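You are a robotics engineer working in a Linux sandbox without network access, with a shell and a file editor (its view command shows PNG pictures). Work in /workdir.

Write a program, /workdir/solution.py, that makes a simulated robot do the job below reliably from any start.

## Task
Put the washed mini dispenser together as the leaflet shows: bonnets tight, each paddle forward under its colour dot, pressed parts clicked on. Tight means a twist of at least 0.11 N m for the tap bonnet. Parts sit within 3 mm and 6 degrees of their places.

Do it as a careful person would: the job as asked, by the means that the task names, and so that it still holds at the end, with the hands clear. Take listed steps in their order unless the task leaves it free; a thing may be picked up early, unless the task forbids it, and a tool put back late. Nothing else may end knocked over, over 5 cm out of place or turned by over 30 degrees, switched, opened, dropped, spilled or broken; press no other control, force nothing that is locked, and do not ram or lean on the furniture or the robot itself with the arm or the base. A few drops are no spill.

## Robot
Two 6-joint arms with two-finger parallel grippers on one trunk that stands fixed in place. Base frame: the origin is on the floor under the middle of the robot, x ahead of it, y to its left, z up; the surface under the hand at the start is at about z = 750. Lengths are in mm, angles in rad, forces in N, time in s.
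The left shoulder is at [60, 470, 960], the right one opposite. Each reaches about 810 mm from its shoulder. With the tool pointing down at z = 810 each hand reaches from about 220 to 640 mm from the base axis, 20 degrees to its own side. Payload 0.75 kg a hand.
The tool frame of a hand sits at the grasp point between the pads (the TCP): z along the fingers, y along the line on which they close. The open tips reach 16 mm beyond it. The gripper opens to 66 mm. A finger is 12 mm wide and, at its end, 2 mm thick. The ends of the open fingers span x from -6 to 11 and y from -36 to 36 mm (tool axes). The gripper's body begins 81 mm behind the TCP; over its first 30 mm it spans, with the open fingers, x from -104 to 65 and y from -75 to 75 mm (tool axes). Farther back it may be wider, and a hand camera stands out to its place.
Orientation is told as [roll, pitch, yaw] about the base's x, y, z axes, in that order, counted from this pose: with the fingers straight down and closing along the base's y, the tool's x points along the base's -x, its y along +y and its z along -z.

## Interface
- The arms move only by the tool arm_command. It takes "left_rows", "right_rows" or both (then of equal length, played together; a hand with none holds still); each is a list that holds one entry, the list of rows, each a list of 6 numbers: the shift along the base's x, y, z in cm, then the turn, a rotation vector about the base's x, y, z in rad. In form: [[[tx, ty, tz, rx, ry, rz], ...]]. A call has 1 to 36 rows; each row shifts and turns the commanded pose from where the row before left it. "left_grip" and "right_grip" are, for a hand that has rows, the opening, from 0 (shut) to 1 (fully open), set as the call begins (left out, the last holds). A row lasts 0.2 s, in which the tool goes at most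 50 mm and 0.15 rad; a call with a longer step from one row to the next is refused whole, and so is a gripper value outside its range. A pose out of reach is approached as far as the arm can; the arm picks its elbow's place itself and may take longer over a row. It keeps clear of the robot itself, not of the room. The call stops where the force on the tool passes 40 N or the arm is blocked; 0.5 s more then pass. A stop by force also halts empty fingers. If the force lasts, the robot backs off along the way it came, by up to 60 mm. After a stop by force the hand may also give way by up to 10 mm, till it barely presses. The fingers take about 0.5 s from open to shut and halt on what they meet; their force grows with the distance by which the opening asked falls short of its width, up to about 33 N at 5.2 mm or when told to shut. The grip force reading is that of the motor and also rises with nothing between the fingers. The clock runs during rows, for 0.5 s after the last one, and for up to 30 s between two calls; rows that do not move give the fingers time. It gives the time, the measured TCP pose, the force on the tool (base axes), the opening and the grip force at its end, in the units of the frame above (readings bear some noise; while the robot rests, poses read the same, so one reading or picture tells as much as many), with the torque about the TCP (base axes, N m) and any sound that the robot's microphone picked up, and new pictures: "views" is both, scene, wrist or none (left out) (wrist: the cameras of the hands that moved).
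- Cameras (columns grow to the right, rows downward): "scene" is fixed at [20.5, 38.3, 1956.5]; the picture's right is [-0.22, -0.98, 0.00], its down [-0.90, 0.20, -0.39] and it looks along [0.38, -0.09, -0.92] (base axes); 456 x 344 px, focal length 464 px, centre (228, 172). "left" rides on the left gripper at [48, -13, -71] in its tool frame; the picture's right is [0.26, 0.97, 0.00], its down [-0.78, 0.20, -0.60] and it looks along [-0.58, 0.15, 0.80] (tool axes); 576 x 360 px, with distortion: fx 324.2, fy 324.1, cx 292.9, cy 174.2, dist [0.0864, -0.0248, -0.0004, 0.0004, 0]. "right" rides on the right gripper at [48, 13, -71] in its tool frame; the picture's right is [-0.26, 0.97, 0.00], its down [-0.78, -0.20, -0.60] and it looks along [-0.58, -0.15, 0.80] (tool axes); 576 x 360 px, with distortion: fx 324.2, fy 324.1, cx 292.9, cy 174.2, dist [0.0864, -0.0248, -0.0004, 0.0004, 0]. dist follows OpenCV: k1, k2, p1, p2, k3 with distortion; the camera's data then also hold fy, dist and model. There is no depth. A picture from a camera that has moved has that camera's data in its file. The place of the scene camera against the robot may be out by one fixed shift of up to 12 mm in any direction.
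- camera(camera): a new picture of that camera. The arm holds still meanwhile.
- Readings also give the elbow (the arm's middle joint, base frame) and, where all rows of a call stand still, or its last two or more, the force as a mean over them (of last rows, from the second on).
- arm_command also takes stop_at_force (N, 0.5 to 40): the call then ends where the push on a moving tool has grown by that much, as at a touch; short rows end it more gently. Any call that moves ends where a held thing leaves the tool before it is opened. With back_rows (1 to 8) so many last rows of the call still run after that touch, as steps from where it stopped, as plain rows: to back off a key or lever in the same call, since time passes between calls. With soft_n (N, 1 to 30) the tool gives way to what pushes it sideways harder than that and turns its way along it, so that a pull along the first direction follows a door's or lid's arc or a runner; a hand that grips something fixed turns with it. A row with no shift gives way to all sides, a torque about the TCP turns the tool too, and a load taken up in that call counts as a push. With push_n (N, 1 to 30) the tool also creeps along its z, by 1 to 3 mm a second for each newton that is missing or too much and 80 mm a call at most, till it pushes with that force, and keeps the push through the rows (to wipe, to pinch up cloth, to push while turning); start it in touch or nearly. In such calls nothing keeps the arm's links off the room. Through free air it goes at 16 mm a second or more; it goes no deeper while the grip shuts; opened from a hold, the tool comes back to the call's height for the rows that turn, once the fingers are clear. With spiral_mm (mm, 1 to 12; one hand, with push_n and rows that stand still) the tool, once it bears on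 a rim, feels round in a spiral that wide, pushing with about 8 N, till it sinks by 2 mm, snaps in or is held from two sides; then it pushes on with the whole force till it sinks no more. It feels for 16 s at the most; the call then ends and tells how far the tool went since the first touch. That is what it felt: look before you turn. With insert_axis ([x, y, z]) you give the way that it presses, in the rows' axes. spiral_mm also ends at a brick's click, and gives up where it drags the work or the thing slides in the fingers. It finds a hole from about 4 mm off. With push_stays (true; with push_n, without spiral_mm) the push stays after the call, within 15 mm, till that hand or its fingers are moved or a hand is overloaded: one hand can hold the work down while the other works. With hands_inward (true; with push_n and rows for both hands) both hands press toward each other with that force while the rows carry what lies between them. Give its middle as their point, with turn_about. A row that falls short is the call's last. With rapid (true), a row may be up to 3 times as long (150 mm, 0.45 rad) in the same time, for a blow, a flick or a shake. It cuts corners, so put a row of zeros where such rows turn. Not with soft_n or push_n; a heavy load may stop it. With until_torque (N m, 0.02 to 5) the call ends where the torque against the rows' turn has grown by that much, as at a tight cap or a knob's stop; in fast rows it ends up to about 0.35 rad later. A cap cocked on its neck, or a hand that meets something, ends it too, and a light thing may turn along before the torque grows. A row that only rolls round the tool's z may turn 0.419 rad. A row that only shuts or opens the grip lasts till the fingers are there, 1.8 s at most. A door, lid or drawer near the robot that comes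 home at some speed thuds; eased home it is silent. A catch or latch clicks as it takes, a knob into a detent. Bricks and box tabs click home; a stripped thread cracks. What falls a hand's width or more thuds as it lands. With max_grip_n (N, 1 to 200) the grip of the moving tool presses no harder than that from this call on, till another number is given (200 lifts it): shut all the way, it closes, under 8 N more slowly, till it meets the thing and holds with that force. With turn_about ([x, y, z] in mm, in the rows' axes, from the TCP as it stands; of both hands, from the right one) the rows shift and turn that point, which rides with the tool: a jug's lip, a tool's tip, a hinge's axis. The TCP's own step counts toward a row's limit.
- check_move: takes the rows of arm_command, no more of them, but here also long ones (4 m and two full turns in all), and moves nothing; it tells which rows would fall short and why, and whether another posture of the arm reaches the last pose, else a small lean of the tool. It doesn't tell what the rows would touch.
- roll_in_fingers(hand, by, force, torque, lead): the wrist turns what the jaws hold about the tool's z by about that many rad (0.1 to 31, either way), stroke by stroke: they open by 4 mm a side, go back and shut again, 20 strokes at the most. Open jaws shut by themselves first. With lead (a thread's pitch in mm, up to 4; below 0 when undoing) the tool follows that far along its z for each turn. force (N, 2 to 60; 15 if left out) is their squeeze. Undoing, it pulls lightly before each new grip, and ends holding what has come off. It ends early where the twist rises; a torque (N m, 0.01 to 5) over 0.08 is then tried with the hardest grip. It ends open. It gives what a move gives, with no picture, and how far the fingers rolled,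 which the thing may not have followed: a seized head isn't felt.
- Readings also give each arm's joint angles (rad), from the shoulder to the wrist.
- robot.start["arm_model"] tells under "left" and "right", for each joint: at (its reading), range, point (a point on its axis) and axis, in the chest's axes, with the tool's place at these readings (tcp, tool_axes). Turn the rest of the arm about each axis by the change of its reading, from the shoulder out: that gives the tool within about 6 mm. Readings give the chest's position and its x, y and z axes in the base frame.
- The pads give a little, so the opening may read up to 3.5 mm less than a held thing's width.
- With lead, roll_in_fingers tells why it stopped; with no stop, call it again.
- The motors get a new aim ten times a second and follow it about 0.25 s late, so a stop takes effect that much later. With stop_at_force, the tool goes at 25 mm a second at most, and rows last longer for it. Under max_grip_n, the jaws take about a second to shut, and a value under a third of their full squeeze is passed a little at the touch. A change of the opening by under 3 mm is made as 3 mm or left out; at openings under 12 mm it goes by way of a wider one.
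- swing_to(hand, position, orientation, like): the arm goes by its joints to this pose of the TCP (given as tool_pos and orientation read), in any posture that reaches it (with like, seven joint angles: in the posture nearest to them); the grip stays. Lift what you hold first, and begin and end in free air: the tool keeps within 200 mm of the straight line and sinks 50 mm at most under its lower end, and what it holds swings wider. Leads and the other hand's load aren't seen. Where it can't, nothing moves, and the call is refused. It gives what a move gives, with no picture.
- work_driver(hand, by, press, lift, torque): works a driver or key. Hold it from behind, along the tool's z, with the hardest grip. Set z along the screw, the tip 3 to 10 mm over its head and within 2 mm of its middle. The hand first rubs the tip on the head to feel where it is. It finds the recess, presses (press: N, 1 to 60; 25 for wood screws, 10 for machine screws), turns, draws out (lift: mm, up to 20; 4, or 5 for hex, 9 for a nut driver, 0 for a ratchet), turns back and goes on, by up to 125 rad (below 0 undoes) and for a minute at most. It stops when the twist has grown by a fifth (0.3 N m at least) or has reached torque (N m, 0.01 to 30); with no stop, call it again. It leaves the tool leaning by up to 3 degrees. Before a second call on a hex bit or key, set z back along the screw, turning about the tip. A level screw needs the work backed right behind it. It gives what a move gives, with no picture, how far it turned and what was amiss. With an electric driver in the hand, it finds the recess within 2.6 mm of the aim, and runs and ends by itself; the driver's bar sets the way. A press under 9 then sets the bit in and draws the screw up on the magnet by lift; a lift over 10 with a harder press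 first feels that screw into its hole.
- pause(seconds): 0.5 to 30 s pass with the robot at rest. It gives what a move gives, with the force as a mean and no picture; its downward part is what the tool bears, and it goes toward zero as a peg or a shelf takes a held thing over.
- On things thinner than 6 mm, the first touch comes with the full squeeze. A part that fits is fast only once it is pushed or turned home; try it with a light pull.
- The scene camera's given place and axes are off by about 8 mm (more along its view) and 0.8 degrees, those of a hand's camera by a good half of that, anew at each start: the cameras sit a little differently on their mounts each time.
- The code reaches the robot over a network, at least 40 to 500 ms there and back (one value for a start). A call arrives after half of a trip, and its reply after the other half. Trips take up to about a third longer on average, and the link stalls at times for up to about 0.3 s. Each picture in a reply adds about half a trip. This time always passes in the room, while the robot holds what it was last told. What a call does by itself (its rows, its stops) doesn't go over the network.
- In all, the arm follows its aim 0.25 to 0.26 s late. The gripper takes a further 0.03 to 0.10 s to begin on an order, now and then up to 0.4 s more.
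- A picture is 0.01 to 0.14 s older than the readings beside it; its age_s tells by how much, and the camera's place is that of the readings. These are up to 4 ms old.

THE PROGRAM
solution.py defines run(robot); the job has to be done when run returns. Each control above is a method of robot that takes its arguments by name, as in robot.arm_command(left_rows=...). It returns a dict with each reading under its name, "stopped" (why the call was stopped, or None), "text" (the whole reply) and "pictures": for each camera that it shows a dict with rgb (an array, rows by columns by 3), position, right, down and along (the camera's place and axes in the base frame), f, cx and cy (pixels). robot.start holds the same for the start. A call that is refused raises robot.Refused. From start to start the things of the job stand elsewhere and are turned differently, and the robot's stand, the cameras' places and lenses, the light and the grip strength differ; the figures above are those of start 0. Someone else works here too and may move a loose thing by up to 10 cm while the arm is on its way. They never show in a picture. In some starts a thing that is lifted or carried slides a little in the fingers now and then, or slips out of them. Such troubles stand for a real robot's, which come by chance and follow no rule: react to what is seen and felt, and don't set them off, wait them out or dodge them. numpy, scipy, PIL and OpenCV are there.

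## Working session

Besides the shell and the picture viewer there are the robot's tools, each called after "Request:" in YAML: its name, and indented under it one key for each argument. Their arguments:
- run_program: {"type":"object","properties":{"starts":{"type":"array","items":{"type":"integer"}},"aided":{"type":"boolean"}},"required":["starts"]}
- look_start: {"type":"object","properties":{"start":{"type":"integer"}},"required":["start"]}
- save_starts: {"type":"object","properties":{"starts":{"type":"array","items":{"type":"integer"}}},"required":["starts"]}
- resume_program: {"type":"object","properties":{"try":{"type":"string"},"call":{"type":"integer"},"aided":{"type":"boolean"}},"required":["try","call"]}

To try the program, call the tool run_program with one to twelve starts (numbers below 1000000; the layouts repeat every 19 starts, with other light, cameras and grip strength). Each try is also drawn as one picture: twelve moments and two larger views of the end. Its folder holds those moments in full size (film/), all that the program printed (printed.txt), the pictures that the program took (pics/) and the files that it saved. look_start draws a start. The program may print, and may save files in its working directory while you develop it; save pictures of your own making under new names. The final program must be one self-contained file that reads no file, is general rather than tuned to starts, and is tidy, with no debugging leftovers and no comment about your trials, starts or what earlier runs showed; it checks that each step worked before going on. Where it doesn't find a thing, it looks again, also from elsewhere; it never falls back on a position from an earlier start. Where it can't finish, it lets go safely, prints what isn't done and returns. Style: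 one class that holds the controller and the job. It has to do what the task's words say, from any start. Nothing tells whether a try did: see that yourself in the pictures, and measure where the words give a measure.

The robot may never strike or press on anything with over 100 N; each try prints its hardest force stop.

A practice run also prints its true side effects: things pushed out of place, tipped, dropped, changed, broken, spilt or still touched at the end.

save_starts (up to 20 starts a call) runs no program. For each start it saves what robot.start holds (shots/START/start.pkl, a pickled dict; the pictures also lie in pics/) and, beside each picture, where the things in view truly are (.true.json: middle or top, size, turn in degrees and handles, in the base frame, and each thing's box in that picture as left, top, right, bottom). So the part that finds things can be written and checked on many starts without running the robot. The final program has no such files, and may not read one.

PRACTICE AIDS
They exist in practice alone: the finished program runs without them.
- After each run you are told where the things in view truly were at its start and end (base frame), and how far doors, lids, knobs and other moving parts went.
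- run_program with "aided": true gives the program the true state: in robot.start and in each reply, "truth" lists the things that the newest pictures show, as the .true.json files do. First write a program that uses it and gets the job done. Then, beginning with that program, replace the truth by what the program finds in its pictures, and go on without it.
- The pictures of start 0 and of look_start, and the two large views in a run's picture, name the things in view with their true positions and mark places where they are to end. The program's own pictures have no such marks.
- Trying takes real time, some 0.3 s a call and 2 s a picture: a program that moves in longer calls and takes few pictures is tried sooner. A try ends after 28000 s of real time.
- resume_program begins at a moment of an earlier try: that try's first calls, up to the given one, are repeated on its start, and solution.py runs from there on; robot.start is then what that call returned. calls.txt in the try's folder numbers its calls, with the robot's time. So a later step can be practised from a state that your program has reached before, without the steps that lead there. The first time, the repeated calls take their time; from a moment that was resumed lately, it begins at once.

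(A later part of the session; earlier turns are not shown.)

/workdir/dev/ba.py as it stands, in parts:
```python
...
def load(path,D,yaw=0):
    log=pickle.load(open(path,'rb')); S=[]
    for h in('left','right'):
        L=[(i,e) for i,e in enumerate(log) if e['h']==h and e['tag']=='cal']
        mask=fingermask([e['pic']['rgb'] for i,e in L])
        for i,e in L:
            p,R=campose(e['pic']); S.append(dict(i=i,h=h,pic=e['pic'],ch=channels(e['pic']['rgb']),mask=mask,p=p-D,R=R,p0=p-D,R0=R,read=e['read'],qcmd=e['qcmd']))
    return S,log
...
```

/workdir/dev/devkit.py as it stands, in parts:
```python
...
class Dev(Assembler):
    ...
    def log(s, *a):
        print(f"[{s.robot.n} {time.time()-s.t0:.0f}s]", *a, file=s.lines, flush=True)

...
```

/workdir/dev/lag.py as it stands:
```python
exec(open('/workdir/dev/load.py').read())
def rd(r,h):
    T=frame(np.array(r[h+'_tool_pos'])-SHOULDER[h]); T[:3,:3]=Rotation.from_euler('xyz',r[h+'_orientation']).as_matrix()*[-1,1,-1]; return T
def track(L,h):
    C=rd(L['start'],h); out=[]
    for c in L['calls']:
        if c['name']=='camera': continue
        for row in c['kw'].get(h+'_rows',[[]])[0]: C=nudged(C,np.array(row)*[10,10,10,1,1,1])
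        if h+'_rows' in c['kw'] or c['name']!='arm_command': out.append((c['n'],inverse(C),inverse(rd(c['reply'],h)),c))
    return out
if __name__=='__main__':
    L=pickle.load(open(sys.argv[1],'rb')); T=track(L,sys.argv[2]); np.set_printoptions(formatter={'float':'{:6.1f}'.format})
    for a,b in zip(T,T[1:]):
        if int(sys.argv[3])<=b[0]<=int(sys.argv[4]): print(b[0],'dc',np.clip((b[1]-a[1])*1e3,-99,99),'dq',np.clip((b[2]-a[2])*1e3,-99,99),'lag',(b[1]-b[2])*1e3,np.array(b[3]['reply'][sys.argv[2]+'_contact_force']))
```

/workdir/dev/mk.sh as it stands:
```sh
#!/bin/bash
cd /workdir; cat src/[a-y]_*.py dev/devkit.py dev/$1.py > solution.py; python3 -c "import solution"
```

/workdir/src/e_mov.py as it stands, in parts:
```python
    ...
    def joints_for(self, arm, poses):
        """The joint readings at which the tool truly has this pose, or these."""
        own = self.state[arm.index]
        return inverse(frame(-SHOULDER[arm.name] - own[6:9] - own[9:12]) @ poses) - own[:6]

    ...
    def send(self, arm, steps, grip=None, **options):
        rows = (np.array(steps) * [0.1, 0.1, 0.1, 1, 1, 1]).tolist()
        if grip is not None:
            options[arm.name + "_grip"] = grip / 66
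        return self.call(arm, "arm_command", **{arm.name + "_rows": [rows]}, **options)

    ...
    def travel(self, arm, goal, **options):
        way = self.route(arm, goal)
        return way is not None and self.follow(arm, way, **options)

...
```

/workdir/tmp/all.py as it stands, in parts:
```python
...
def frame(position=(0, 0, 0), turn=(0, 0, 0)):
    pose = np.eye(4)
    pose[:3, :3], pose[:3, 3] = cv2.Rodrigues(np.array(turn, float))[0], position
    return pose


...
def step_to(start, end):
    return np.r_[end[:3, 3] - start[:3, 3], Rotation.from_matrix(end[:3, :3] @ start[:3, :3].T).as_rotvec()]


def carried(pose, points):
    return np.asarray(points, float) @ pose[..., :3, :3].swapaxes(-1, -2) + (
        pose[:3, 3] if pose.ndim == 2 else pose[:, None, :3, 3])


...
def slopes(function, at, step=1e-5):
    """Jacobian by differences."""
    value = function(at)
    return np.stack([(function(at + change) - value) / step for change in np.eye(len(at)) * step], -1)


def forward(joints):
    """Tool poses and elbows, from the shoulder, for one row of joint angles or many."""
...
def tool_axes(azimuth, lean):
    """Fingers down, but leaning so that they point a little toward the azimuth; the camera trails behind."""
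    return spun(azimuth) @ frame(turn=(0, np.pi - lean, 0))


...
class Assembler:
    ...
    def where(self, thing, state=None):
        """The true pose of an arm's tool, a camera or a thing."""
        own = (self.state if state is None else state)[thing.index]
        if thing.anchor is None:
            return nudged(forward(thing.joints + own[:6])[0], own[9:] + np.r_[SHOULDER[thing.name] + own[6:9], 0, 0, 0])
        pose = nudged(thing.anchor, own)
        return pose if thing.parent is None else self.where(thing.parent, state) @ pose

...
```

```bash
cd /workdir && grep -v "pic " runs/009_start0/dev.txt
```

```text
[11 31s] CHECKPOINT cal 11
[12 34s] travel True [ 0.3  -1.38 -0.48  0.84  0.25  0.03]
[13 35s]  glide [ 1.64  1.23  3.5   0.07 -0.31 -0.14]
[14 37s]  glide [ 0.17  0.84 -2.71 -0.18  0.35  0.18]
[22 48s]  settle False 8 [ 0.26 -0.07 -1.36 -0.23  0.05 -0.13]
[23 50s]  down [-0.53 -0.92 -0.78 -0.35  0.3  -0.2 ]
[24 51s]  up [-1.44 -0.68 -1.99 -0.11  0.03  0.32]
[25 54s] travel True [ 2.5   1.88 -5.64 -0.74  0.3   0.28]
[26 56s]  glide [ 0.48 -0.51  1.4   0.15 -0.45 -0.05]
[27 57s]  glide [ 0.32  0.87  0.68  0.21 -0.16 -0.23]
[35 67s]  settle False 8 [-0.98  0.09 -0.54  0.11 -0.06  0.11]
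[36 69s]  down [ 0.5   0.8  -0.25 -0.15  0.38  0.06]
[37 71s]  up [-1.93 -2.25 -2.04  0.01 -0.31 -0.15]
[38 75s] travel True [-5.46 -1.85 11.16  0.01 -0.4   0.13]
[39 77s]  glide [ 0.21 -0.37  6.05  0.47 -0.41 -0.11]
[40 78s]  glide [ 0.94 -0.43 -0.59 -0.18 -0.26 -0.26]
[48 89s]  settle False 8 [-0.24 -0.53 -1.25 -0.2   0.02 -0.08]
[49 90s]  down [-0.51  1.26 -0.44  0.12  0.41 -0.  ]
[50 92s]  up [ 2.09 -0.14 -4.68 -0.32  0.04  0.38]
[51 97s] travel True [ 2.37  7.36 -7.05  0.52  0.95 -0.25]
[52 99s]  glide [-0.52 -1.58 -0.15 -0.09  0.07  0.08]
[53 101s]  glide [ 2.02  0.91  1.14 -0.25 -0.01 -0.25]
[61 112s]  settle False 8 [ 1.21 -0.41  0.44  0.71 -0.28 -0.31]
[62 114s]  down [-0.74  0.27 -1.06 -0.3   0.14  0.23]
[63 116s]  up [-0.41 -0.61  0.18 -0.02 -0.09  0.24]
[67 125s] above tip [ 341.16 -127.42  784.85] F [-3.8 -2.3  0.8] T [ 0.65 -0.67  0.03] stopped in row 2 (right hand): the force on the tool passed its limit at 42 N (the readings are from after the stop); the commanded pose is now the measured one
[68 126s] step tip [ 341.59 -127.32  784.43] F [-2.3 -2.1  4.4] T [ 0.59 -0.51  0.  ] None
[69 128s] step tip [ 343.28 -124.69  782.91] F [-5.3 -7.   9.5] T [ 1.2  -1.18 -0.03] None
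[70 130s] step tip [ 344.78 -122.87  780.99] F [-5.6 -6.  11.8] T [ 1.55 -1.51  0.01] None
[71 131s] step tip [ 345.62 -121.21  778.97] F [-10.3 -10.6  15.6] T [ 2.12 -2.05 -0.01] None
[72 134s] step tip [ 347.01 -119.36  776.26] F [-11.3 -11.2  17.2] T [ 2.29 -2.34  0.04] None
[73 135s] step tip [ 347.78 -117.68  773.05] F [-10.   -9.2  17.8] T [ 2.45 -2.48  0.1 ] None
[74 137s] step tip [ 348.37 -116.38  769.75] F [-2.8 -2.5  2.3] T [ 1.23 -1.13 -0.01] stopped in row 4 (right hand): the force on the tool passed its limit at 40 N (the readings are from after the stop); the commanded pose is now the measured one
[75 139s] back tip [ 344.97 -120.83  799.76] F [-0.8 -1.1 -5.9] T [ 0.2  -0.07 -0.01] None
[77 143s] above tip [ 337.88 -134.39  753.64] F [-3.9 -6.   1.8] T [-0.09  0.17 -0.04] None
[78 145s] push tip [ 338.68 -133.66  745.64] F [-1.8 -1.6  0.8] T [ 0.11 -0.14  0.  ] stopped in row 7 (right hand): the force on the tool passed its limit at 40 N (the readings are from after the stop); the commanded pose is now the measured one
[78 145s] t: 152.4
left_tool_pos: [296.4, 452.7, 1098.2]
left_orientation: [-0.017, -0.21, -0.002]
left_contact_force: [-0.5, -0.1, 0.2]
left_mean force: [0.11, -0.09, -0.26]
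left_torque: [0.0, -0.02, -0.01]
left_gripper_width: 66.0
left_grip_force: 0.1
left_joint angles: [0.072, -0.532, 0.0, 1.953, 0.002, 1.511, 0.068]
left_elbow: [-41.1, 476.8, 1249.1]
right_tool_pos: [331.8, -124.8, 766.1]
right_orientat
[79 146s] after tip [ 338.69 -133.56  745.64] F [-1.  -2.3 -0.1] T [ 0.05  0.01 -0.05] None
[80 147s] up10 tip [ 342.63 -129.64  746.09] F [ 0.3  0.3 -4.6] T [ 0.16 -0.1  -0.04] None
[81 149s] up20 tip [ 341.9  -131.16  752.95] F [ 1.1  1.6 -5.9] T [ 0.17 -0.09 -0.04] None
[82 151s] up50 tip [ 341.15 -132.21  782.37] F [-0.3 -1.2 -5.6] T [ 0.17 -0.09 -0.05] None
[85 162s] above tip [ 359.31 -125.52  764.03] F [-3.4 -5.1  3.3] T [-0.05  0.14  0.09] None
[86 163s] step tip [ 359.07 -125.    758.51] F [-4.3 -4.2  5. ] T [-0.04  0.15 -0.01] None
[87 165s] step tip [ 359.02 -125.1   752.64] F [-4.3 -2.4  3.7] T [-0.08  0.18  0.02] None
[88 167s] step tip [ 358.97 -125.47  746.41] F [-4.2 -5.2  4.2] T [-0.11  0.2  -0.01] None
[89 168s] step tip [ 360.71 -122.88  746.19] F [-10.1  -9.7  18. ] T [-0.22  0.34  0.03] None
[90 169s] step tip [ 361.96 -121.61  746.19] F [-14.6 -17.3  26.2] T [-0.34  0.47  0.05] None
[91 170s] step tip [ 362.33 -120.37  746.4 ] F [ -9.6 -12.6  20.2] T [-0.33  0.36  0.09] stopped in row 3 (right hand): the force on the tool passed its limit at 40 N (the readings are from after the stop); the commanded pose is now the measured one
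[92 171s] step tip [ 363.3  -119.53  746.44] F [-1.4 -1.2  4.5] T [-0.12  0.18  0.01] None
[93 173s] back tip [ 361.61 -120.51  775.42] F [ 4.6  5.9 -7.4] T [ 0.05 -0.21 -0.02] None
[95 177s] above tip [ 356.15 -124.45  758.36] F [-2.1 -3.6  4.4] T [-0.07  0.19  0.03] None
[96 179s] push tip [ 364.02 -112.52  746.47] F [1.3 0.7 1.4] T [0.03 0.   0.02] stopped in row 7 (right hand): the force on the tool passed its limit at 40 N (the readings are from after the stop); the commanded pose is now the measured one
[96 179s] t: 190.6
left_tool_pos: [296.4, 452.7, 1098.3]
left_orientation: [-0.017, -0.211, -0.002]
left_contact_force: [0.0, 0.4, -0.1]
left_mean force: [0.34, -0.09, 0.01]
left_torque: [-0.03, 0.0, 0.04]
left_gripper_width: 66.0
left_grip_force: 0.0
left_joint angles: [0.072, -0.534, 0.0, 1.953, 0.002, 1.511, 0.068]
left_elbow: [-41.1, 476.8, 1249.1]
right_tool_pos: [360.1, -114.1, 770.0]
right_orientatio
[97 180s] after tip [ 363.92 -112.52  746.47] F [ 2.1  2.2 -0.4] T [0.04 0.01 0.04] None
[98 182s] up10 tip [ 361.69 -115.17  748.01] F [ 4.   5.7 -7.5] T [ 0.08 -0.17 -0.03] None
[99 183s] up20 tip [ 361.83 -115.42  757.88] F [ 4.3  5.4 -6.5] T [ 0.03 -0.19 -0.06] None
[100 185s] up50 tip [ 362.12 -114.47  788.43] F [ 3.8  6.2 -6.3] T [-0.02 -0.18 -0.04] None
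[102 193s] True
[107 207s] width 8.4
[107 207s] CHECKPOINT tap 107
[108 210s] pull tip [ 412.59 -142.8   903.94] F [18.5 17.6  1.6] T [-0.13  0.51  0.04] None
[109 213s] pull tip [ 404.64 -147.05  904.23] F [20.1 14.7  1.6] T [-0.3   0.51  0.12] None
[110 216s] pull tip [ 395.62 -149.89  904.18] F [21.1 12.5  0.6] T [-0.35  0.16 -0.02] None
[111 219s] pull tip [ 385.18 -151.44  904.21] F [20.7  9.5 -0.2] T [-0.14 -0.02 -0.11] None
[112 222s] pull tip [ 374.56 -152.15  904.05] F [21.8  9.3  0.9] T [-0.26  0.3  -0.19] None
[113 225s] pull tip [ 362.72 -152.04  903.98] F [19.9  7.1  1. ] T [-0.17 -0.07 -0.24] None
```

```bash
cd /workdir && sed -i "s/        if h+'_rows' in c\['kw'\] or/        if c['reply']['stopped'] and 'measured' in c['reply']['stopped']: C=rd(c['reply'],h)\n&/" dev/lag.py && python3 dev/lag.py runs/009_start0/log.pkl right 12 63
```

```text
12 dc [ -20.9  -99.0   99.0  -92.3  -99.0   99.0] dq [  -9.1  -99.0   99.0  -99.0  -99.0   99.0] lag [  -6.7  -29.4    0.4    0.1   -2.7    2.1] [   7.5   10.0    1.1]
13 dc [  -8.8   35.7   62.3   18.2  -70.8   -8.0] dq [  -9.6    0.1   73.2   15.7  -78.0   -5.3] lag [  -6.0    6.2  -10.4    2.7    4.5   -0.7] [   1.5    2.4    4.1]
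14 dc [   6.8    7.4    9.0  -10.9  -20.2   12.6] dq [   1.1   -0.1   11.3   -8.2  -20.9   11.3] lag [  -0.3   13.7  -12.7   -0.1    5.2    0.6] [   0.5    1.4    4.3]
15 dc [  -6.2    8.1    0.2    8.9   -2.9   -9.2] dq [  -0.4    4.8    4.8    1.4  -10.9   -0.1] lag [  -6.2   17.0  -17.3    7.4   13.2   -8.6] [   0.6    1.7    3.6]
16 dc [   0.0    4.0  -23.4    1.5   18.0   -3.4] dq [  -0.0    4.4   -9.7    2.8   13.7   -3.2] lag [  -6.1   16.6  -31.1    6.1   17.4   -8.8] [  -4.9   -5.3   -1.2]
17 dc [  -0.0   -0.5   21.9   -6.9  -14.0   -0.9] dq [  -2.9    0.3    4.1   -2.2   -3.8   -6.7] lag [  -3.3   15.8  -13.3    1.5    7.2   -2.9] [   0.7    0.2    3.7]
18 dc [   9.1   -0.0    0.0    6.4   -1.2   12.3] dq [   6.9    0.4    2.1    0.6   -3.3    6.8] lag [  -1.1   15.4  -15.4    7.3    9.3    2.5] [   1.5    0.8    4.1]
19 dc [  -8.8    0.0   -0.1   -8.4   -0.6    2.1] dq [  -6.2    5.2   -1.0   -4.1    1.6    5.6] lag [  -3.8   10.2  -14.4    2.9    7.1   -1.0] [  -3.2   -3.5   -0.3]
20 dc [   8.1  -41.4   -1.8   10.3   -0.6  -11.5] dq [   5.7   -8.5    1.0   13.8    0.5   -6.6] lag [  -1.3  -22.7  -17.2   -0.6    6.1   -5.9] [   3.0    1.9   -3.8]
21 dc [ -10.1    0.1   -0.1  -13.7   -2.8   -1.9] dq [  -5.6   -0.8   -0.5  -12.5   -0.2   -3.4] lag [  -5.9  -21.8  -16.7   -1.8    3.5   -4.4] [   3.7    4.1   -2.2]
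22 dc [   7.0   -0.0    0.1   11.4   -1.8    6.8] dq [   1.4   -0.8   -0.6    6.0   -0.8    0.2] lag [  -0.3  -21.0  -16.0    3.6    2.5    2.2] [   1.8    1.6   -3.5]
23 dc [   0.6   45.2   29.2  -10.7  -35.8    8.2] dq [   0.7   10.8   28.2   -4.2  -43.2    6.0] lag [  -0.4   13.4  -15.0   -2.9    9.9    4.5] [  -1.6   -1.0    1.2]
24 dc [  -6.0  -45.1  -70.6    8.9   79.6  -11.9] dq [  -1.7   -9.7  -59.3    3.4   75.5   -2.9] lag [  -4.7  -22.0  -26.4    2.6   14.0   -4.6] [  -1.0   -1.2   -5.1]
25 dc [ -99.0  -99.0   99.0   99.0  -99.0  -99.0] dq [ -99.0  -99.0   99.0   99.0  -99.0  -99.0] lag [   0.3   -5.6  -13.9   -3.3    5.2    1.7] [   7.8    5.0   -1.0]
26 dc [  11.8   99.0   11.0  -16.3  -63.0   13.2] dq [   7.1   72.1    6.9   -7.9  -59.9    5.8] lag [   5.0   21.5   -9.9  -11.8    2.0    9.0] [   0.8    0.4    2.4]
27 dc [  -6.8   12.9   14.4   -2.7  -35.5    1.9] dq [  -1.7   15.3   14.4   -4.5  -33.4   -2.1] lag [  -0.1   19.1   -9.8   -9.9   -0.0   12.9] [   1.3    1.8    3.7]
28 dc [   6.6    0.5    0.7    8.0   -5.2    3.2] dq [   0.7    0.6    0.5    5.9   -4.7    3.8] lag [   5.8   19.0   -9.7   -7.8   -0.5   12.3] [   1.5    1.2    3.2]
29 dc [  -0.1   -0.0    0.1   -9.3   -0.6   -6.9] dq [   2.3    0.5    0.8   -9.3   -0.1    0.3] lag [   3.4   18.5  -10.4   -7.7   -1.0    5.1] [   1.6    0.5    3.6]
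30 dc [  -7.9    0.0   -0.0   10.9   -2.1    0.5] dq [  -1.3    0.0    1.0    5.6   -1.3    0.0] lag [  -3.1   18.4  -11.4   -2.3   -1.8    5.6] [  -0.7   -0.9    3.5]
31 dc [  -0.9    0.0    0.0   -0.0   -2.7   -0.5] dq [  -3.0   -0.2    2.0   -0.5   -6.8    0.1] lag [  -1.0   18.7  -13.4   -1.8    2.3    4.9] [  -0.1    0.0    2.7]
32 dc [   7.9    0.5  -22.2    0.6   17.8   -1.1] dq [   3.9    1.2  -12.6    4.7   17.5   -1.5] lag [   3.0   18.0  -23.0   -5.9    2.7    5.3] [  -5.8   -4.8    0.3]
33 dc [  -7.7   -0.4   25.2  -10.0  -16.7    6.6] dq [  -5.8    0.1   10.8   -4.8  -13.9    1.8] lag [   1.1   17.5   -8.6  -11.0   -0.2   10.1] [   1.2    2.2    3.8]
34 dc [   9.8   -0.0    0.0    6.7   -0.5   -7.1] dq [   7.6    0.4    1.7    0.4   -1.1   -2.7] lag [   3.3   17.1  -10.3   -4.7    0.4    5.7] [   1.6    0.4    3.1]
35 dc [  -9.3    0.6  -24.1    0.3   18.0    7.6] dq [  -4.7   -0.4   -8.4   -1.1   10.0    3.4] lag [  -1.4   18.1  -26.0   -3.2    8.4    9.9] [  -6.0   -4.0    0.5]
36 dc [   7.0   25.8   35.8    1.2  -55.4   -7.5] dq [   0.5   20.5   25.5   -0.2  -54.9   -0.1] lag [   5.0   23.3  -15.6   -1.8    7.9    2.5] [   1.7    0.2    4.0]
37 dc [   0.5  -74.0  -48.3    2.1   85.3   -2.3] dq [   1.8  -35.0  -46.1    5.1   92.8   -5.2] lag [   3.8  -15.6  -17.9   -4.8    0.3    5.4] [  -0.7   -1.3   -6.6]
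38 dc [  73.4   99.0  -99.0   34.1   99.0  -99.0] dq [  71.7   99.0  -99.0   38.4   99.0  -99.0] lag [   5.5    8.7  -30.1   -9.1    7.3    0.5] [ -12.8   -9.7   -7.1]
39 dc [   4.2  -99.0   99.0   -4.0  -84.0   -2.3] dq [   5.5  -59.0   99.0   -5.8  -85.3   -3.9] lag [   4.3  -34.0  -17.3   -7.4    8.5    2.1] [  18.5   11.9    6.0]
40 dc [  -7.3  -18.8   47.0    8.3  -38.8    0.1] dq [  -2.2  -17.3   41.6    9.9  -32.9   -4.6] lag [  -0.8  -35.6  -12.0   -9.0    2.6    6.9] [  17.7   12.7    5.6]
41 dc [   6.6   -0.3    6.1  -12.7   -6.7    8.7] dq [   0.2   -9.7   24.7  -10.4  -18.6    4.3] lag [   5.6  -26.1  -30.5  -11.3   14.5   11.2] [   1.8    0.0   -3.8]
42 dc [   0.7   40.2  -26.6    8.9   14.0    0.2] dq [   2.1    5.1  -28.4    4.0   18.0    5.7] lag [   4.2    9.0  -28.7   -6.4   10.4    5.6] [ -14.0  -10.3   -6.4]
43 dc [  -7.4    2.8   30.4   -6.9  -17.2  -11.6] dq [  -1.4    2.2   18.3   -4.4  -15.3   -4.8] lag [  -1.8    9.7  -16.7   -8.9    8.5   -1.2] [   0.3    0.9    3.8]
44 dc [   0.0    1.7  -25.2    9.1   16.2   -0.4] dq [  -0.8    8.8  -25.2   10.3   23.3   -8.0] lag [  -1.0    2.5  -16.7  -10.1    1.4    6.4] [ -14.7   -9.8   -6.8]
45 dc [   5.6   -0.9   22.6  -12.0  -12.9   11.2] dq [  -0.3   -1.1   15.2   -2.3  -13.6    4.5] lag [   4.9    2.8   -9.3  -19.8    2.1   13.0] [   4.6    2.4    4.4]
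46 dc [   1.0  -37.9   -4.8   -4.1    1.6    1.8] dq [   1.8    1.3   -2.2  -16.4    0.1    8.1] lag [   4.1  -36.4  -11.9   -7.6    3.5    6.6] [   5.5    4.9   -0.4]
47 dc [  -6.4   -6.4    2.7   16.7   -0.8   -9.7] dq [  -1.4   -1.6   -5.6   18.1    8.0   -7.5] lag [  -1.0  -41.2   -3.7   -8.9   -5.2    4.5] [  -3.1   -1.5   -6.5]
48 dc [   6.5   -4.1    7.1  -11.8   -7.1    6.7] dq [   0.0   -4.2    4.3   -2.8   -8.2    0.2] lag [   5.5  -41.1   -0.9  -17.8   -4.2   11.0] [  16.0   11.9    5.5]
49 dc [   0.5  -16.0   71.9   -2.8  -53.7   -6.1] dq [  -0.0  -19.5   77.8   -7.7  -60.5   -2.5] lag [   6.0  -37.6   -6.8  -12.9    2.6    7.4] [  16.8   11.1    5.1]
50 dc [   0.6   66.7  -99.0   10.2   99.0   11.0] dq [   3.0   19.5  -99.0    3.2   97.0   15.7] lag [   3.6    9.6  -30.1   -5.8   11.0    2.6] [ -14.1  -10.5   -7.2]
51 dc [  99.0  -99.0   99.0  -99.0  -99.0   99.0] dq [  99.0  -99.0   99.0  -99.0  -99.0   99.0] lag [  -0.1   17.8  -12.1   -1.5    1.2    6.5] [  -0.2   -1.2    2.5]
52 dc [  -1.9   74.4  -36.1   21.5  -54.6   -5.9] dq [  -0.4   77.9  -24.0   14.6  -53.8    3.3] lag [  -1.6   14.4  -24.2    5.4    0.4   -2.7] [  -4.6   -6.2    2.6]
53 dc [  -1.5   17.6   27.7  -13.2  -25.2   11.8] dq [  -0.8   15.5   20.8   -4.4  -38.3    1.7] lag [  -2.3   16.5  -17.3   -3.4   13.5    7.4] [   1.8    2.1    3.3]
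54 dc [  -1.1    5.8  -29.3   -2.7   18.5    3.1] dq [   0.6    6.3  -14.8   -5.6   12.8    9.8] lag [  -4.1   16.0  -31.8   -0.5   19.2    0.7] [  -5.0   -5.6    2.5]
55 dc [  -1.0   -0.0    0.0    8.1    3.6   -9.5] dq [  -1.4   -0.0   -2.2   10.7    7.5  -11.5] lag [  -3.7   16.0  -29.6   -3.1   15.3    2.7] [  -5.5   -5.1    1.8]
56 dc [  -0.4   -0.5   22.2  -12.1  -17.4    9.6] dq [   0.3    1.4    8.7  -16.8  -11.7   11.8] lag [  -4.4   14.1  -16.1    1.7    9.6    0.5] [   0.1    0.4    2.3]
57 dc [   6.5    0.8  -25.0   10.9   16.4   -6.0] dq [   0.3    1.2  -18.0   10.7   20.5   -5.4] lag [   1.8   13.7  -23.1    1.9    5.6   -0.1] [  -4.3   -7.1    1.4]
58 dc [  -0.0   -0.6   27.2   -8.1  -19.3    7.5] dq [   0.5   -0.3   18.1   -2.1  -20.6    0.7] lag [   1.2   13.4  -14.0   -4.2    6.9    6.8] [   2.1    3.1    2.6]
59 dc [  -5.9    0.8  -26.7   -1.1   18.7    1.8] dq [  -1.8    0.3  -15.0   -0.6   12.2    2.4] lag [  -2.8   13.9  -25.8   -4.7   13.4    6.1] [  -5.8   -6.0    1.6]
60 dc [   7.3   -0.6   24.3   -0.4  -11.4   -0.2] dq [   1.8    1.2    7.6    0.4   -1.5    2.2] lag [   2.7   12.0   -9.0   -5.5    3.5    3.6] [   1.8    2.0    3.4]
61 dc [  -0.1    0.6  -21.9   -1.2   12.4   -7.4] dq [   3.1   -0.6   -4.3   -1.3    8.2   -7.7] lag [  -0.5   13.2  -26.5   -5.4    7.7    4.0] [  -3.5   -5.2    0.7]
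62 dc [ -10.0   24.2   30.8  -13.4  -59.1   25.1] dq [  -6.2   21.7   15.0  -13.6  -54.2   21.8] lag [  -4.3   15.8  -10.7   -5.2    2.8    7.3] [   1.4    2.2    2.8]
63 dc [   7.8  -78.2  -29.8   28.0   68.2  -33.5] dq [   2.0  -42.3  -13.8   23.3   61.4  -24.4] lag [   1.5  -20.1  -26.7   -0.6    9.6   -1.8] [   0.4   -0.4   -6.3]
```

```bash
cd /workdir && cat > dev/k1.py <<'E'
exec(open('/workdir/dev/lag.py').read().split("if __name__")[0])
L=pickle.load(open('/workdir/runs/009_start0/log.pkl','rb')); T=track(L,'right')
np.set_printoptions(formatter={'float':'{:6.2f}'.format})
for n,c,q,call in T:
    if n in list(range(68,74))+list(range(79,91))+list(range(108,114)):
        r=call['reply']; o=forward(q)[0]; J=slopes(lambda x:step_to(o,forward(x)[0]),q); J[:3]/=1000
        F=np.r_[r.get('right_mean force',r['right_contact_force']),r['right_torque']]
        print(n,'lag',(c-q)*1e3,'tau',-J.T@F)
E
python3 dev/k1.py
```

```text
68 lag [  0.34  13.72  -1.94   1.28  -5.83  -0.66] tau [ -0.26   1.91   0.43  -0.06   0.16   0.03]
69 lag [ -0.16  22.22   0.84   0.99  -3.94  -0.85] tau [ -0.50   4.32   0.72  -0.06   0.15   0.03]
70 lag [ -0.74  31.84  -0.22   3.21   0.41  -1.68] tau [ -0.55   6.17   2.26  -0.03   0.90   0.09]
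71 lag [ -0.99  40.22   0.68   1.91  -0.75   0.94] tau [ -0.60   7.67   1.23   0.02   0.29   0.11]
72 lag [ -1.48  46.44   2.59   3.09  -0.09   4.72] tau [ -0.95   8.68   1.70   0.05   0.52   0.17]
73 lag [ -2.74  53.10   1.44   4.30   3.26   6.77] tau [ -1.15   9.69   2.66   0.04   1.00   0.24]
79 lag [ -0.14  -0.19   0.37   0.00  -0.18  -0.15] tau [  0.14  -0.23  -0.68  -0.02  -0.34  -0.05]
80 lag [ -1.36 -21.32  -1.16   1.59   3.15  -1.23] tau [  0.01  -1.63  -0.63  -0.04   0.26  -0.03]
81 lag [ -0.30 -27.49  -3.05   0.29   4.21   0.75] tau [  0.07  -1.90  -0.37  -0.03   0.54  -0.03]
82 lag [ -1.36 -26.03  -8.20   0.78   3.84  -0.57] tau [  0.12  -2.42  -1.65   0.00  -0.07  -0.04]
83 lag [  1.62 -20.15  10.27  -2.38   0.01   2.79] tau [  0.04  -1.24   1.23   0.14   0.23   0.04]
84 lag [ -1.34   8.65   7.96 -26.66  -2.64  26.17] tau [  0.44   1.15   0.39   0.01  -0.21   0.01]
85 lag [ -5.36  10.21  -5.98 -24.18  -5.46  21.17] tau [ -0.19   0.79  -1.48  -0.02   0.46   0.04]
86 lag [ -4.10  11.54  -6.83   4.86  -4.20  -2.33] tau [ -0.17   1.02  -1.44  -0.10   0.44  -0.05]
87 lag [ -3.37  12.48  -6.97   5.53  -2.22  -3.89] tau [ -0.37   0.76  -1.41  -0.05   0.52  -0.02]
88 lag [ -4.26  12.62  -6.22 -16.75   0.09  15.58] tau [ -0.14   0.84  -1.66  -0.10   0.54  -0.04]
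89 lag [ -3.96  24.33  -7.03   0.91  -4.06   1.76] tau [ -0.24   4.81  -2.03  -0.10   0.33  -0.02]
90 lag [ -3.24  39.51  -9.64  -2.05  -1.95   1.45] tau [  0.12   7.63  -3.04  -0.18   0.29  -0.00]
108 lag [  6.71 -16.39  22.31  -0.40  10.36  20.41] tau [  0.04   1.47   7.99   0.82   4.23   0.05]
109 lag [ 15.59 -14.87  18.41  15.58  10.99  17.28] tau [  1.55   0.97   7.53   1.43   3.78   0.20]
110 lag [ 24.03 -13.60  15.03  22.77  12.98  13.20] tau [  3.07   0.68   6.96   1.98   3.30   0.12]
111 lag [ 28.82 -14.31  16.54  25.07   6.73   5.35] tau [  3.93   0.94   6.51   2.14   2.93  -0.04]
112 lag [ 32.07 -15.58  17.42  29.13   3.10  -1.73] tau [  4.47   0.58   5.92   2.08   2.40  -0.08]
113 lag [ 33.51 -15.45  17.30  28.77   0.47  -2.85] tau [  4.72   0.97   5.85   2.35   2.26  -0.14]
```

```bash
cd /workdir && cat > dev/k2.py <<'E'
exec(open('/workdir/dev/lag.py').read().split("if __name__")[0])
L=pickle.load(open('/workdir/runs/009_start0/log.pkl','rb')); T=track(L,'right')
np.set_printoptions(formatter={'float':'{:6.1f}'.format})
d=[]
for a,b in zip(T,T[1:]):
    n,c,q,call=b; r=call['reply']; qj=np.array(r['right_joint angles'])[[0,1,3,4,5,6]]; d.append(qj-q)
    if 13<=n<=36: print(n,'dc',np.clip((c-a[1])*1e3,-99,99),'lagJ',(c-qj)*1e3,'qj-q',(qj-q)*1e3,'cart',step_to(forward(q)[0],forward(c)[0])*[1,1,1,1e3,1e3,1e3])
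print(np.mean(d,0)*1e3,np.std(d,0)*1e3)
print(np.array([c['reply']['left_joint angles'] for c in L['calls'] if 'left_joint angles' in c['reply']][10:22])*1e3)
E
python3 dev/k2.py
```

```text
13 dc [  -8.8   35.7   62.3   18.2  -70.8   -8.0] lagJ [  -6.3    4.1   -8.7    3.0    4.1   -1.5] qj-q [   0.3    2.2   -1.7   -0.3    0.4    0.8] cart [   2.9   -0.1    0.4    1.4    2.1   -6.1]
14 dc [   6.8    7.4    9.0  -10.9  -20.2   12.6] lagJ [   0.4   11.4   -9.7   -0.9    4.9    1.0] qj-q [  -0.8    2.3   -3.0    0.8    0.3   -0.5] cart [   1.8    1.7   -2.2   -4.6    4.0   -1.3]
15 dc [  -6.2    8.1    0.2    8.9   -2.9   -9.2] lagJ [  -5.8   14.5  -14.5    8.0   12.0   -7.2] qj-q [  -0.4    2.5   -2.8   -0.5    1.2   -1.4] cart [   2.5    0.5   -2.6   -6.1   13.3   -0.4]
16 dc [   0.0    4.0  -23.4    1.5   18.0   -3.4] lagJ [  -5.8   14.5  -29.9    4.5   18.0   -8.6] qj-q [  -0.4    2.1   -1.2    1.6   -0.6   -0.2] cart [   4.5    2.5    1.9    0.5    5.7   -0.1]
17 dc [  -0.0   -0.5   21.9   -6.9  -14.0   -0.9] lagJ [  -3.8   14.0  -11.0    0.6    7.0   -2.4] qj-q [   0.5    1.8   -2.3    0.8    0.2   -0.5] cart [   2.4    0.8   -3.1   -6.8    7.3   -1.3]
18 dc [   9.1   -0.0    0.0    6.4   -1.2   12.3] lagJ [   0.3   12.0  -12.9    7.0    7.7    4.8] qj-q [  -1.4    3.4   -2.4    0.2    1.5   -2.3] cart [   1.0    2.3   -2.4   -2.0   11.4   -6.0]
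19 dc [  -8.8    0.0   -0.1   -8.4   -0.6    2.1] lagJ [  -3.5    9.0  -13.0    2.7    7.1   -0.1] qj-q [  -0.3    1.1   -1.4    0.3   -0.0   -0.9] cart [   2.5    1.0   -0.2   -0.5    3.9   -4.0]
20 dc [   8.1  -41.4   -1.8   10.3   -0.6  -11.5] lagJ [  -0.4  -25.3  -14.8   -1.1    4.6   -6.6] qj-q [  -1.0    2.7   -2.4    0.5    1.5    0.7] cart [   2.4    1.7   15.6   24.0  -23.2    4.2]
21 dc [ -10.1    0.1   -0.1  -13.7   -2.8   -1.9] lagJ [  -5.5  -23.2  -14.8   -2.8    1.8   -3.5] qj-q [  -0.4    1.5   -1.9    1.0    1.7   -0.9] cart [   4.3    0.4   15.1   24.2  -25.0   -1.5]
22 dc [   7.0   -0.0    0.1   11.4   -1.8    6.8] lagJ [  -0.5  -23.3  -14.8    3.6    0.0    3.3] qj-q [   0.2    2.3   -1.2    0.0    2.4   -1.1] cart [   1.8    2.8   14.5   28.5  -20.2   -3.4]
23 dc [   0.6   45.2   29.2  -10.7  -35.8    8.2] lagJ [  -0.9   10.9  -13.6   -4.1   10.2    4.5] qj-q [   0.5    2.5   -1.4    1.2   -0.4   -0.1] cart [   2.0    1.1   -1.5   -7.4    3.4   -4.8]
24 dc [  -6.0  -45.1  -70.6    8.9   79.6  -11.9] lagJ [  -5.9  -25.1  -24.3    1.8   12.9   -3.4] qj-q [   1.1    3.1   -2.1    0.8    1.1   -1.2] cart [   3.4    1.2   18.1   26.6  -21.4   -1.7]
25 dc [ -99.0  -99.0   99.0   99.0  -99.0  -99.0] lagJ [  -0.3   -9.0  -13.0   -4.4    4.1    3.3] qj-q [   0.6    3.3   -1.0    1.1    1.1   -1.7] cart [   4.1    2.0    5.2    5.3  -13.5    0.7]
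26 dc [  11.8   99.0   11.0  -16.3  -63.0   13.2] lagJ [   4.5   20.3   -9.0  -12.7    2.1    9.5] qj-q [   0.5    1.2   -0.9    1.0   -0.0   -0.5] cart [   1.1    0.4   -4.8  -15.3    6.8    3.7]
27 dc [  -6.8   12.9   14.4   -2.7  -35.5    1.9] lagJ [  -0.4   17.2   -7.6   -9.4   -0.4   11.3] qj-q [   0.3    1.9   -2.3   -0.5    0.4    1.6] cart [   2.3   -0.4   -4.1  -11.7    4.1   -6.4]
28 dc [   6.6    0.5    0.7    8.0   -5.2    3.2] lagJ [   6.3   16.7   -8.9   -8.4    0.4   12.5] qj-q [  -0.5    2.3   -0.8    0.6   -0.9   -0.2] cart [   1.1    1.5   -4.1  -10.1    4.5   -1.3]
29 dc [  -0.1   -0.0    0.1   -9.3   -0.6   -6.9] lagJ [   3.2   16.6   -8.8   -5.6   -0.2    5.6] qj-q [   0.2    1.8   -1.6   -2.0   -0.8   -0.5] cart [   1.9    1.1   -3.7   -8.8    2.9    3.5]
30 dc [  -7.9    0.0   -0.0   10.9   -2.1    0.5] lagJ [  -3.7   16.7  -10.9   -1.7   -1.3    6.1] qj-q [   0.6    1.8   -0.6   -0.6   -0.5   -0.5] cart [   3.1    0.3   -3.5   -4.5    3.6   -7.1]
31 dc [  -0.9    0.0    0.0   -0.0   -2.7   -0.5] lagJ [  -2.6   16.7  -10.9   -1.7    2.0    5.5] qj-q [   1.6    2.0   -2.5   -0.1    0.4   -0.7] cart [   2.7    1.0   -3.1   -5.3    5.9   -4.6]
32 dc [   7.9    0.5  -22.2    0.6   17.8   -1.1] lagJ [   3.3   15.2  -21.1   -6.1    1.8    8.5] qj-q [  -0.3    2.8   -1.9    0.2    0.8   -3.2] cart [   5.5    3.6   -0.8   -2.6   -4.2    1.7]
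33 dc [  -7.7   -0.4   25.2  -10.0  -16.7    6.6] lagJ [   1.6   14.8   -5.8  -11.1   -0.8    9.1] qj-q [  -0.5    2.7   -2.8    0.1    0.7    1.0] cart [   1.9   -0.4   -3.8  -12.0    3.3   -1.6]
34 dc [   9.8   -0.0    0.0    6.7   -0.5   -7.1] lagJ [   2.4   14.8   -7.8   -2.4    0.7    5.9] qj-q [   0.9    2.3   -2.5   -2.3   -0.3   -0.3] cart [   1.6    1.4   -3.3   -7.0    4.3    0.8]
35 dc [  -9.3    0.6  -24.1    0.3   18.0    7.6] lagJ [  -2.0   15.4  -22.9   -2.1    7.7   11.5] qj-q [   0.6    2.7   -3.0   -1.2    0.8   -1.6] cart [   6.1    2.7   -0.1   -2.5   -0.6   -8.8]
36 dc [   7.0   25.8   35.8    1.2  -55.4   -7.5] lagJ [   5.0   22.1  -13.1   -0.8    8.2    4.0] qj-q [   0.1    1.2   -2.5   -0.9   -0.3   -1.5] cart [   0.8    2.2   -4.2   -9.2   12.7    4.1]
[  -0.0    2.4   -2.3    0.4    0.4   -1.1] [   0.7    0.9    1.2    2.5    1.3    2.5]
[[  72.0 -527.0    0.0 1953.0    3.0 1513.0   70.0]
 [  72.0 -527.0    0.0 1953.0    3.0 1513.0   70.0]
 [  72.0 -527.0    0.0 1953.0    3.0 1511.0   70.0]
 [  72.0 -527.0    0.0 1953.0    3.0 1511.0   70.0]
 [  72.0 -527.0    0.0 1953.0    3.0 1511.0   70.0]
 [  72.0 -527.0    0.0 1953.0    3.0 1511.0   70.0]
 [  72.0 -529.0    0.0 1953.0    3.0 1511.0   70.0]
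 [  72.0 -529.0    0.0 1953.0    3.0 1511.0   70.0]
 [  72.0 -529.0    0.0 1953.0    3.0 1511.0   70.0]
 [  72.0 -529.0    0.0 1953.0    3.0 1511.0   70.0]
 [  72.0 -529.0    0.0 1953.0    3.0 1511.0   70.0]
 [  72.0 -529.0    0.0 1953.0    3.0 1511.0   70.0]]
```

```bash
cd /workdir && cat > dev/x3.py <<'E'
RESUME='009_start0/cp_11'
def experiment(j):
    R = j.right; D = j.where(j.dispenser)
    goal = frame(carried(D, (-140, -48, 240))) @ tool_axes(0.3, 0.25)
    j.travel(R, j.joints_for(R, goal))
    Z = [[0]*6]
    for ax, st in ((4, .002), (3, .002), (0, 0.5), (1, .5), (2, .5)):
        e = np.eye(6)[ax]
        j.send(R, [-e*st*20] + Z); j.send(R, [e*st*20*1.] + Z*2)
        for k in range(12): j.send(R, [e*st] + Z)
    for k in range(4): j.send(R, Z*5)
    c = R.joints.copy()
    for jn, st in ((4, .002), (3, .002), (0, .001)):
        for s in [10]+[1]*10+[-1]*10:
            c2 = c + np.eye(6)[jn]*st*s; j.send(R, [step_to(forward(c)[0], forward(c2)[0])] + Z); c = c2
E
dev/mk.sh x3
```

```text
(no output)
```

Request:
resume_program:
  try: "009_start0"
  call: 11
  aided: true

```text
start 0: the program ran to its end; ended at 166 s after 138 calls; force stops 0; side effects: none; picture: runs/010_start0/film.png
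truly, at the start (base frame, mm): mini dispenser middle [501.0, -90.0, 870.0], turned -90.0 degrees; bottle collar middle [400.0, 160.0, 778.0], turned -90.0 degrees; tap plunger middle [343.0, -273.0, 780.0], turned -90.0 degrees; tap spring middle [343.0, -323.0, 763.0], turned -90.0 degrees; tap plunger middle [405.0, -273.0, 780.0], turned -90.0 degrees; tap spring middle [405.0, -323.0, 763.0], turned -90.0 degrees; drip pan middle [563.0, -385.0, 766.0], turned -90.0 degrees; drip grille middle [477.0, -385.0, 769.0], turned -90.0 degrees; tank baffle middle [534.0, 372.0, 770.0], turned 73.0 degrees; bottle spike middle [395.0, 295.0, 773.0], turned -90.0 degrees; air filter middle [505.0, 285.0, 764.0], turned -90.0 degrees; tap bonnet middle [343.0, -379.0, 767.0], turned -90.0 degrees; red paddle middle [375.0, -437.0, 764.0], turned -90.0 degrees; tap bonnet middle [405.0, -379.0, 767.0], turned -90.0 degrees; blue paddle middle [375.0, -497.0, 764.0], turned -90.0 degrees; parts tray middle [455.0, 205.0, 756.0], turned -90.0 degrees
truly, at the end (base frame, mm): mini dispenser middle [501.0, -90.0, 870.0], turned -90.0 degrees; bottle collar middle [400.0, 160.0, 778.0], turned -90.0 degrees; tap plunger middle [343.0, -273.0, 780.0], turned -90.0 degrees; tap plunger middle [405.0, -273.0, 780.0], turned -90.0 degrees; tap spring middle [405.0, -323.0, 763.0], turned -90.0 degrees; drip pan middle [563.0, -385.0, 766.0], turned -90.0 degrees; drip grille middle [477.0, -385.0, 769.0], turned -90.0 degrees; tank baffle middle [534.0, 372.0, 770.0], turned 73.0 degrees; bottle spike middle [395.0, 295.0, 773.0], turned -90.0 degrees; air filter middle [505.0, 285.0, 764.0], turned -90.0 degrees; tap bonnet middle [343.0, -379.0, 767.0], turned -90.0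 degrees; blue paddle middle [375.0, -497.0, 764.0], turned -90.0 degrees; parts tray middle [455.0, -385.0, 756.0], turned -90.0 degrees; parts tray middle [455.0, 205.0, 756.0], turned -90.0 degrees
calls 149 pics 0 real 118
```

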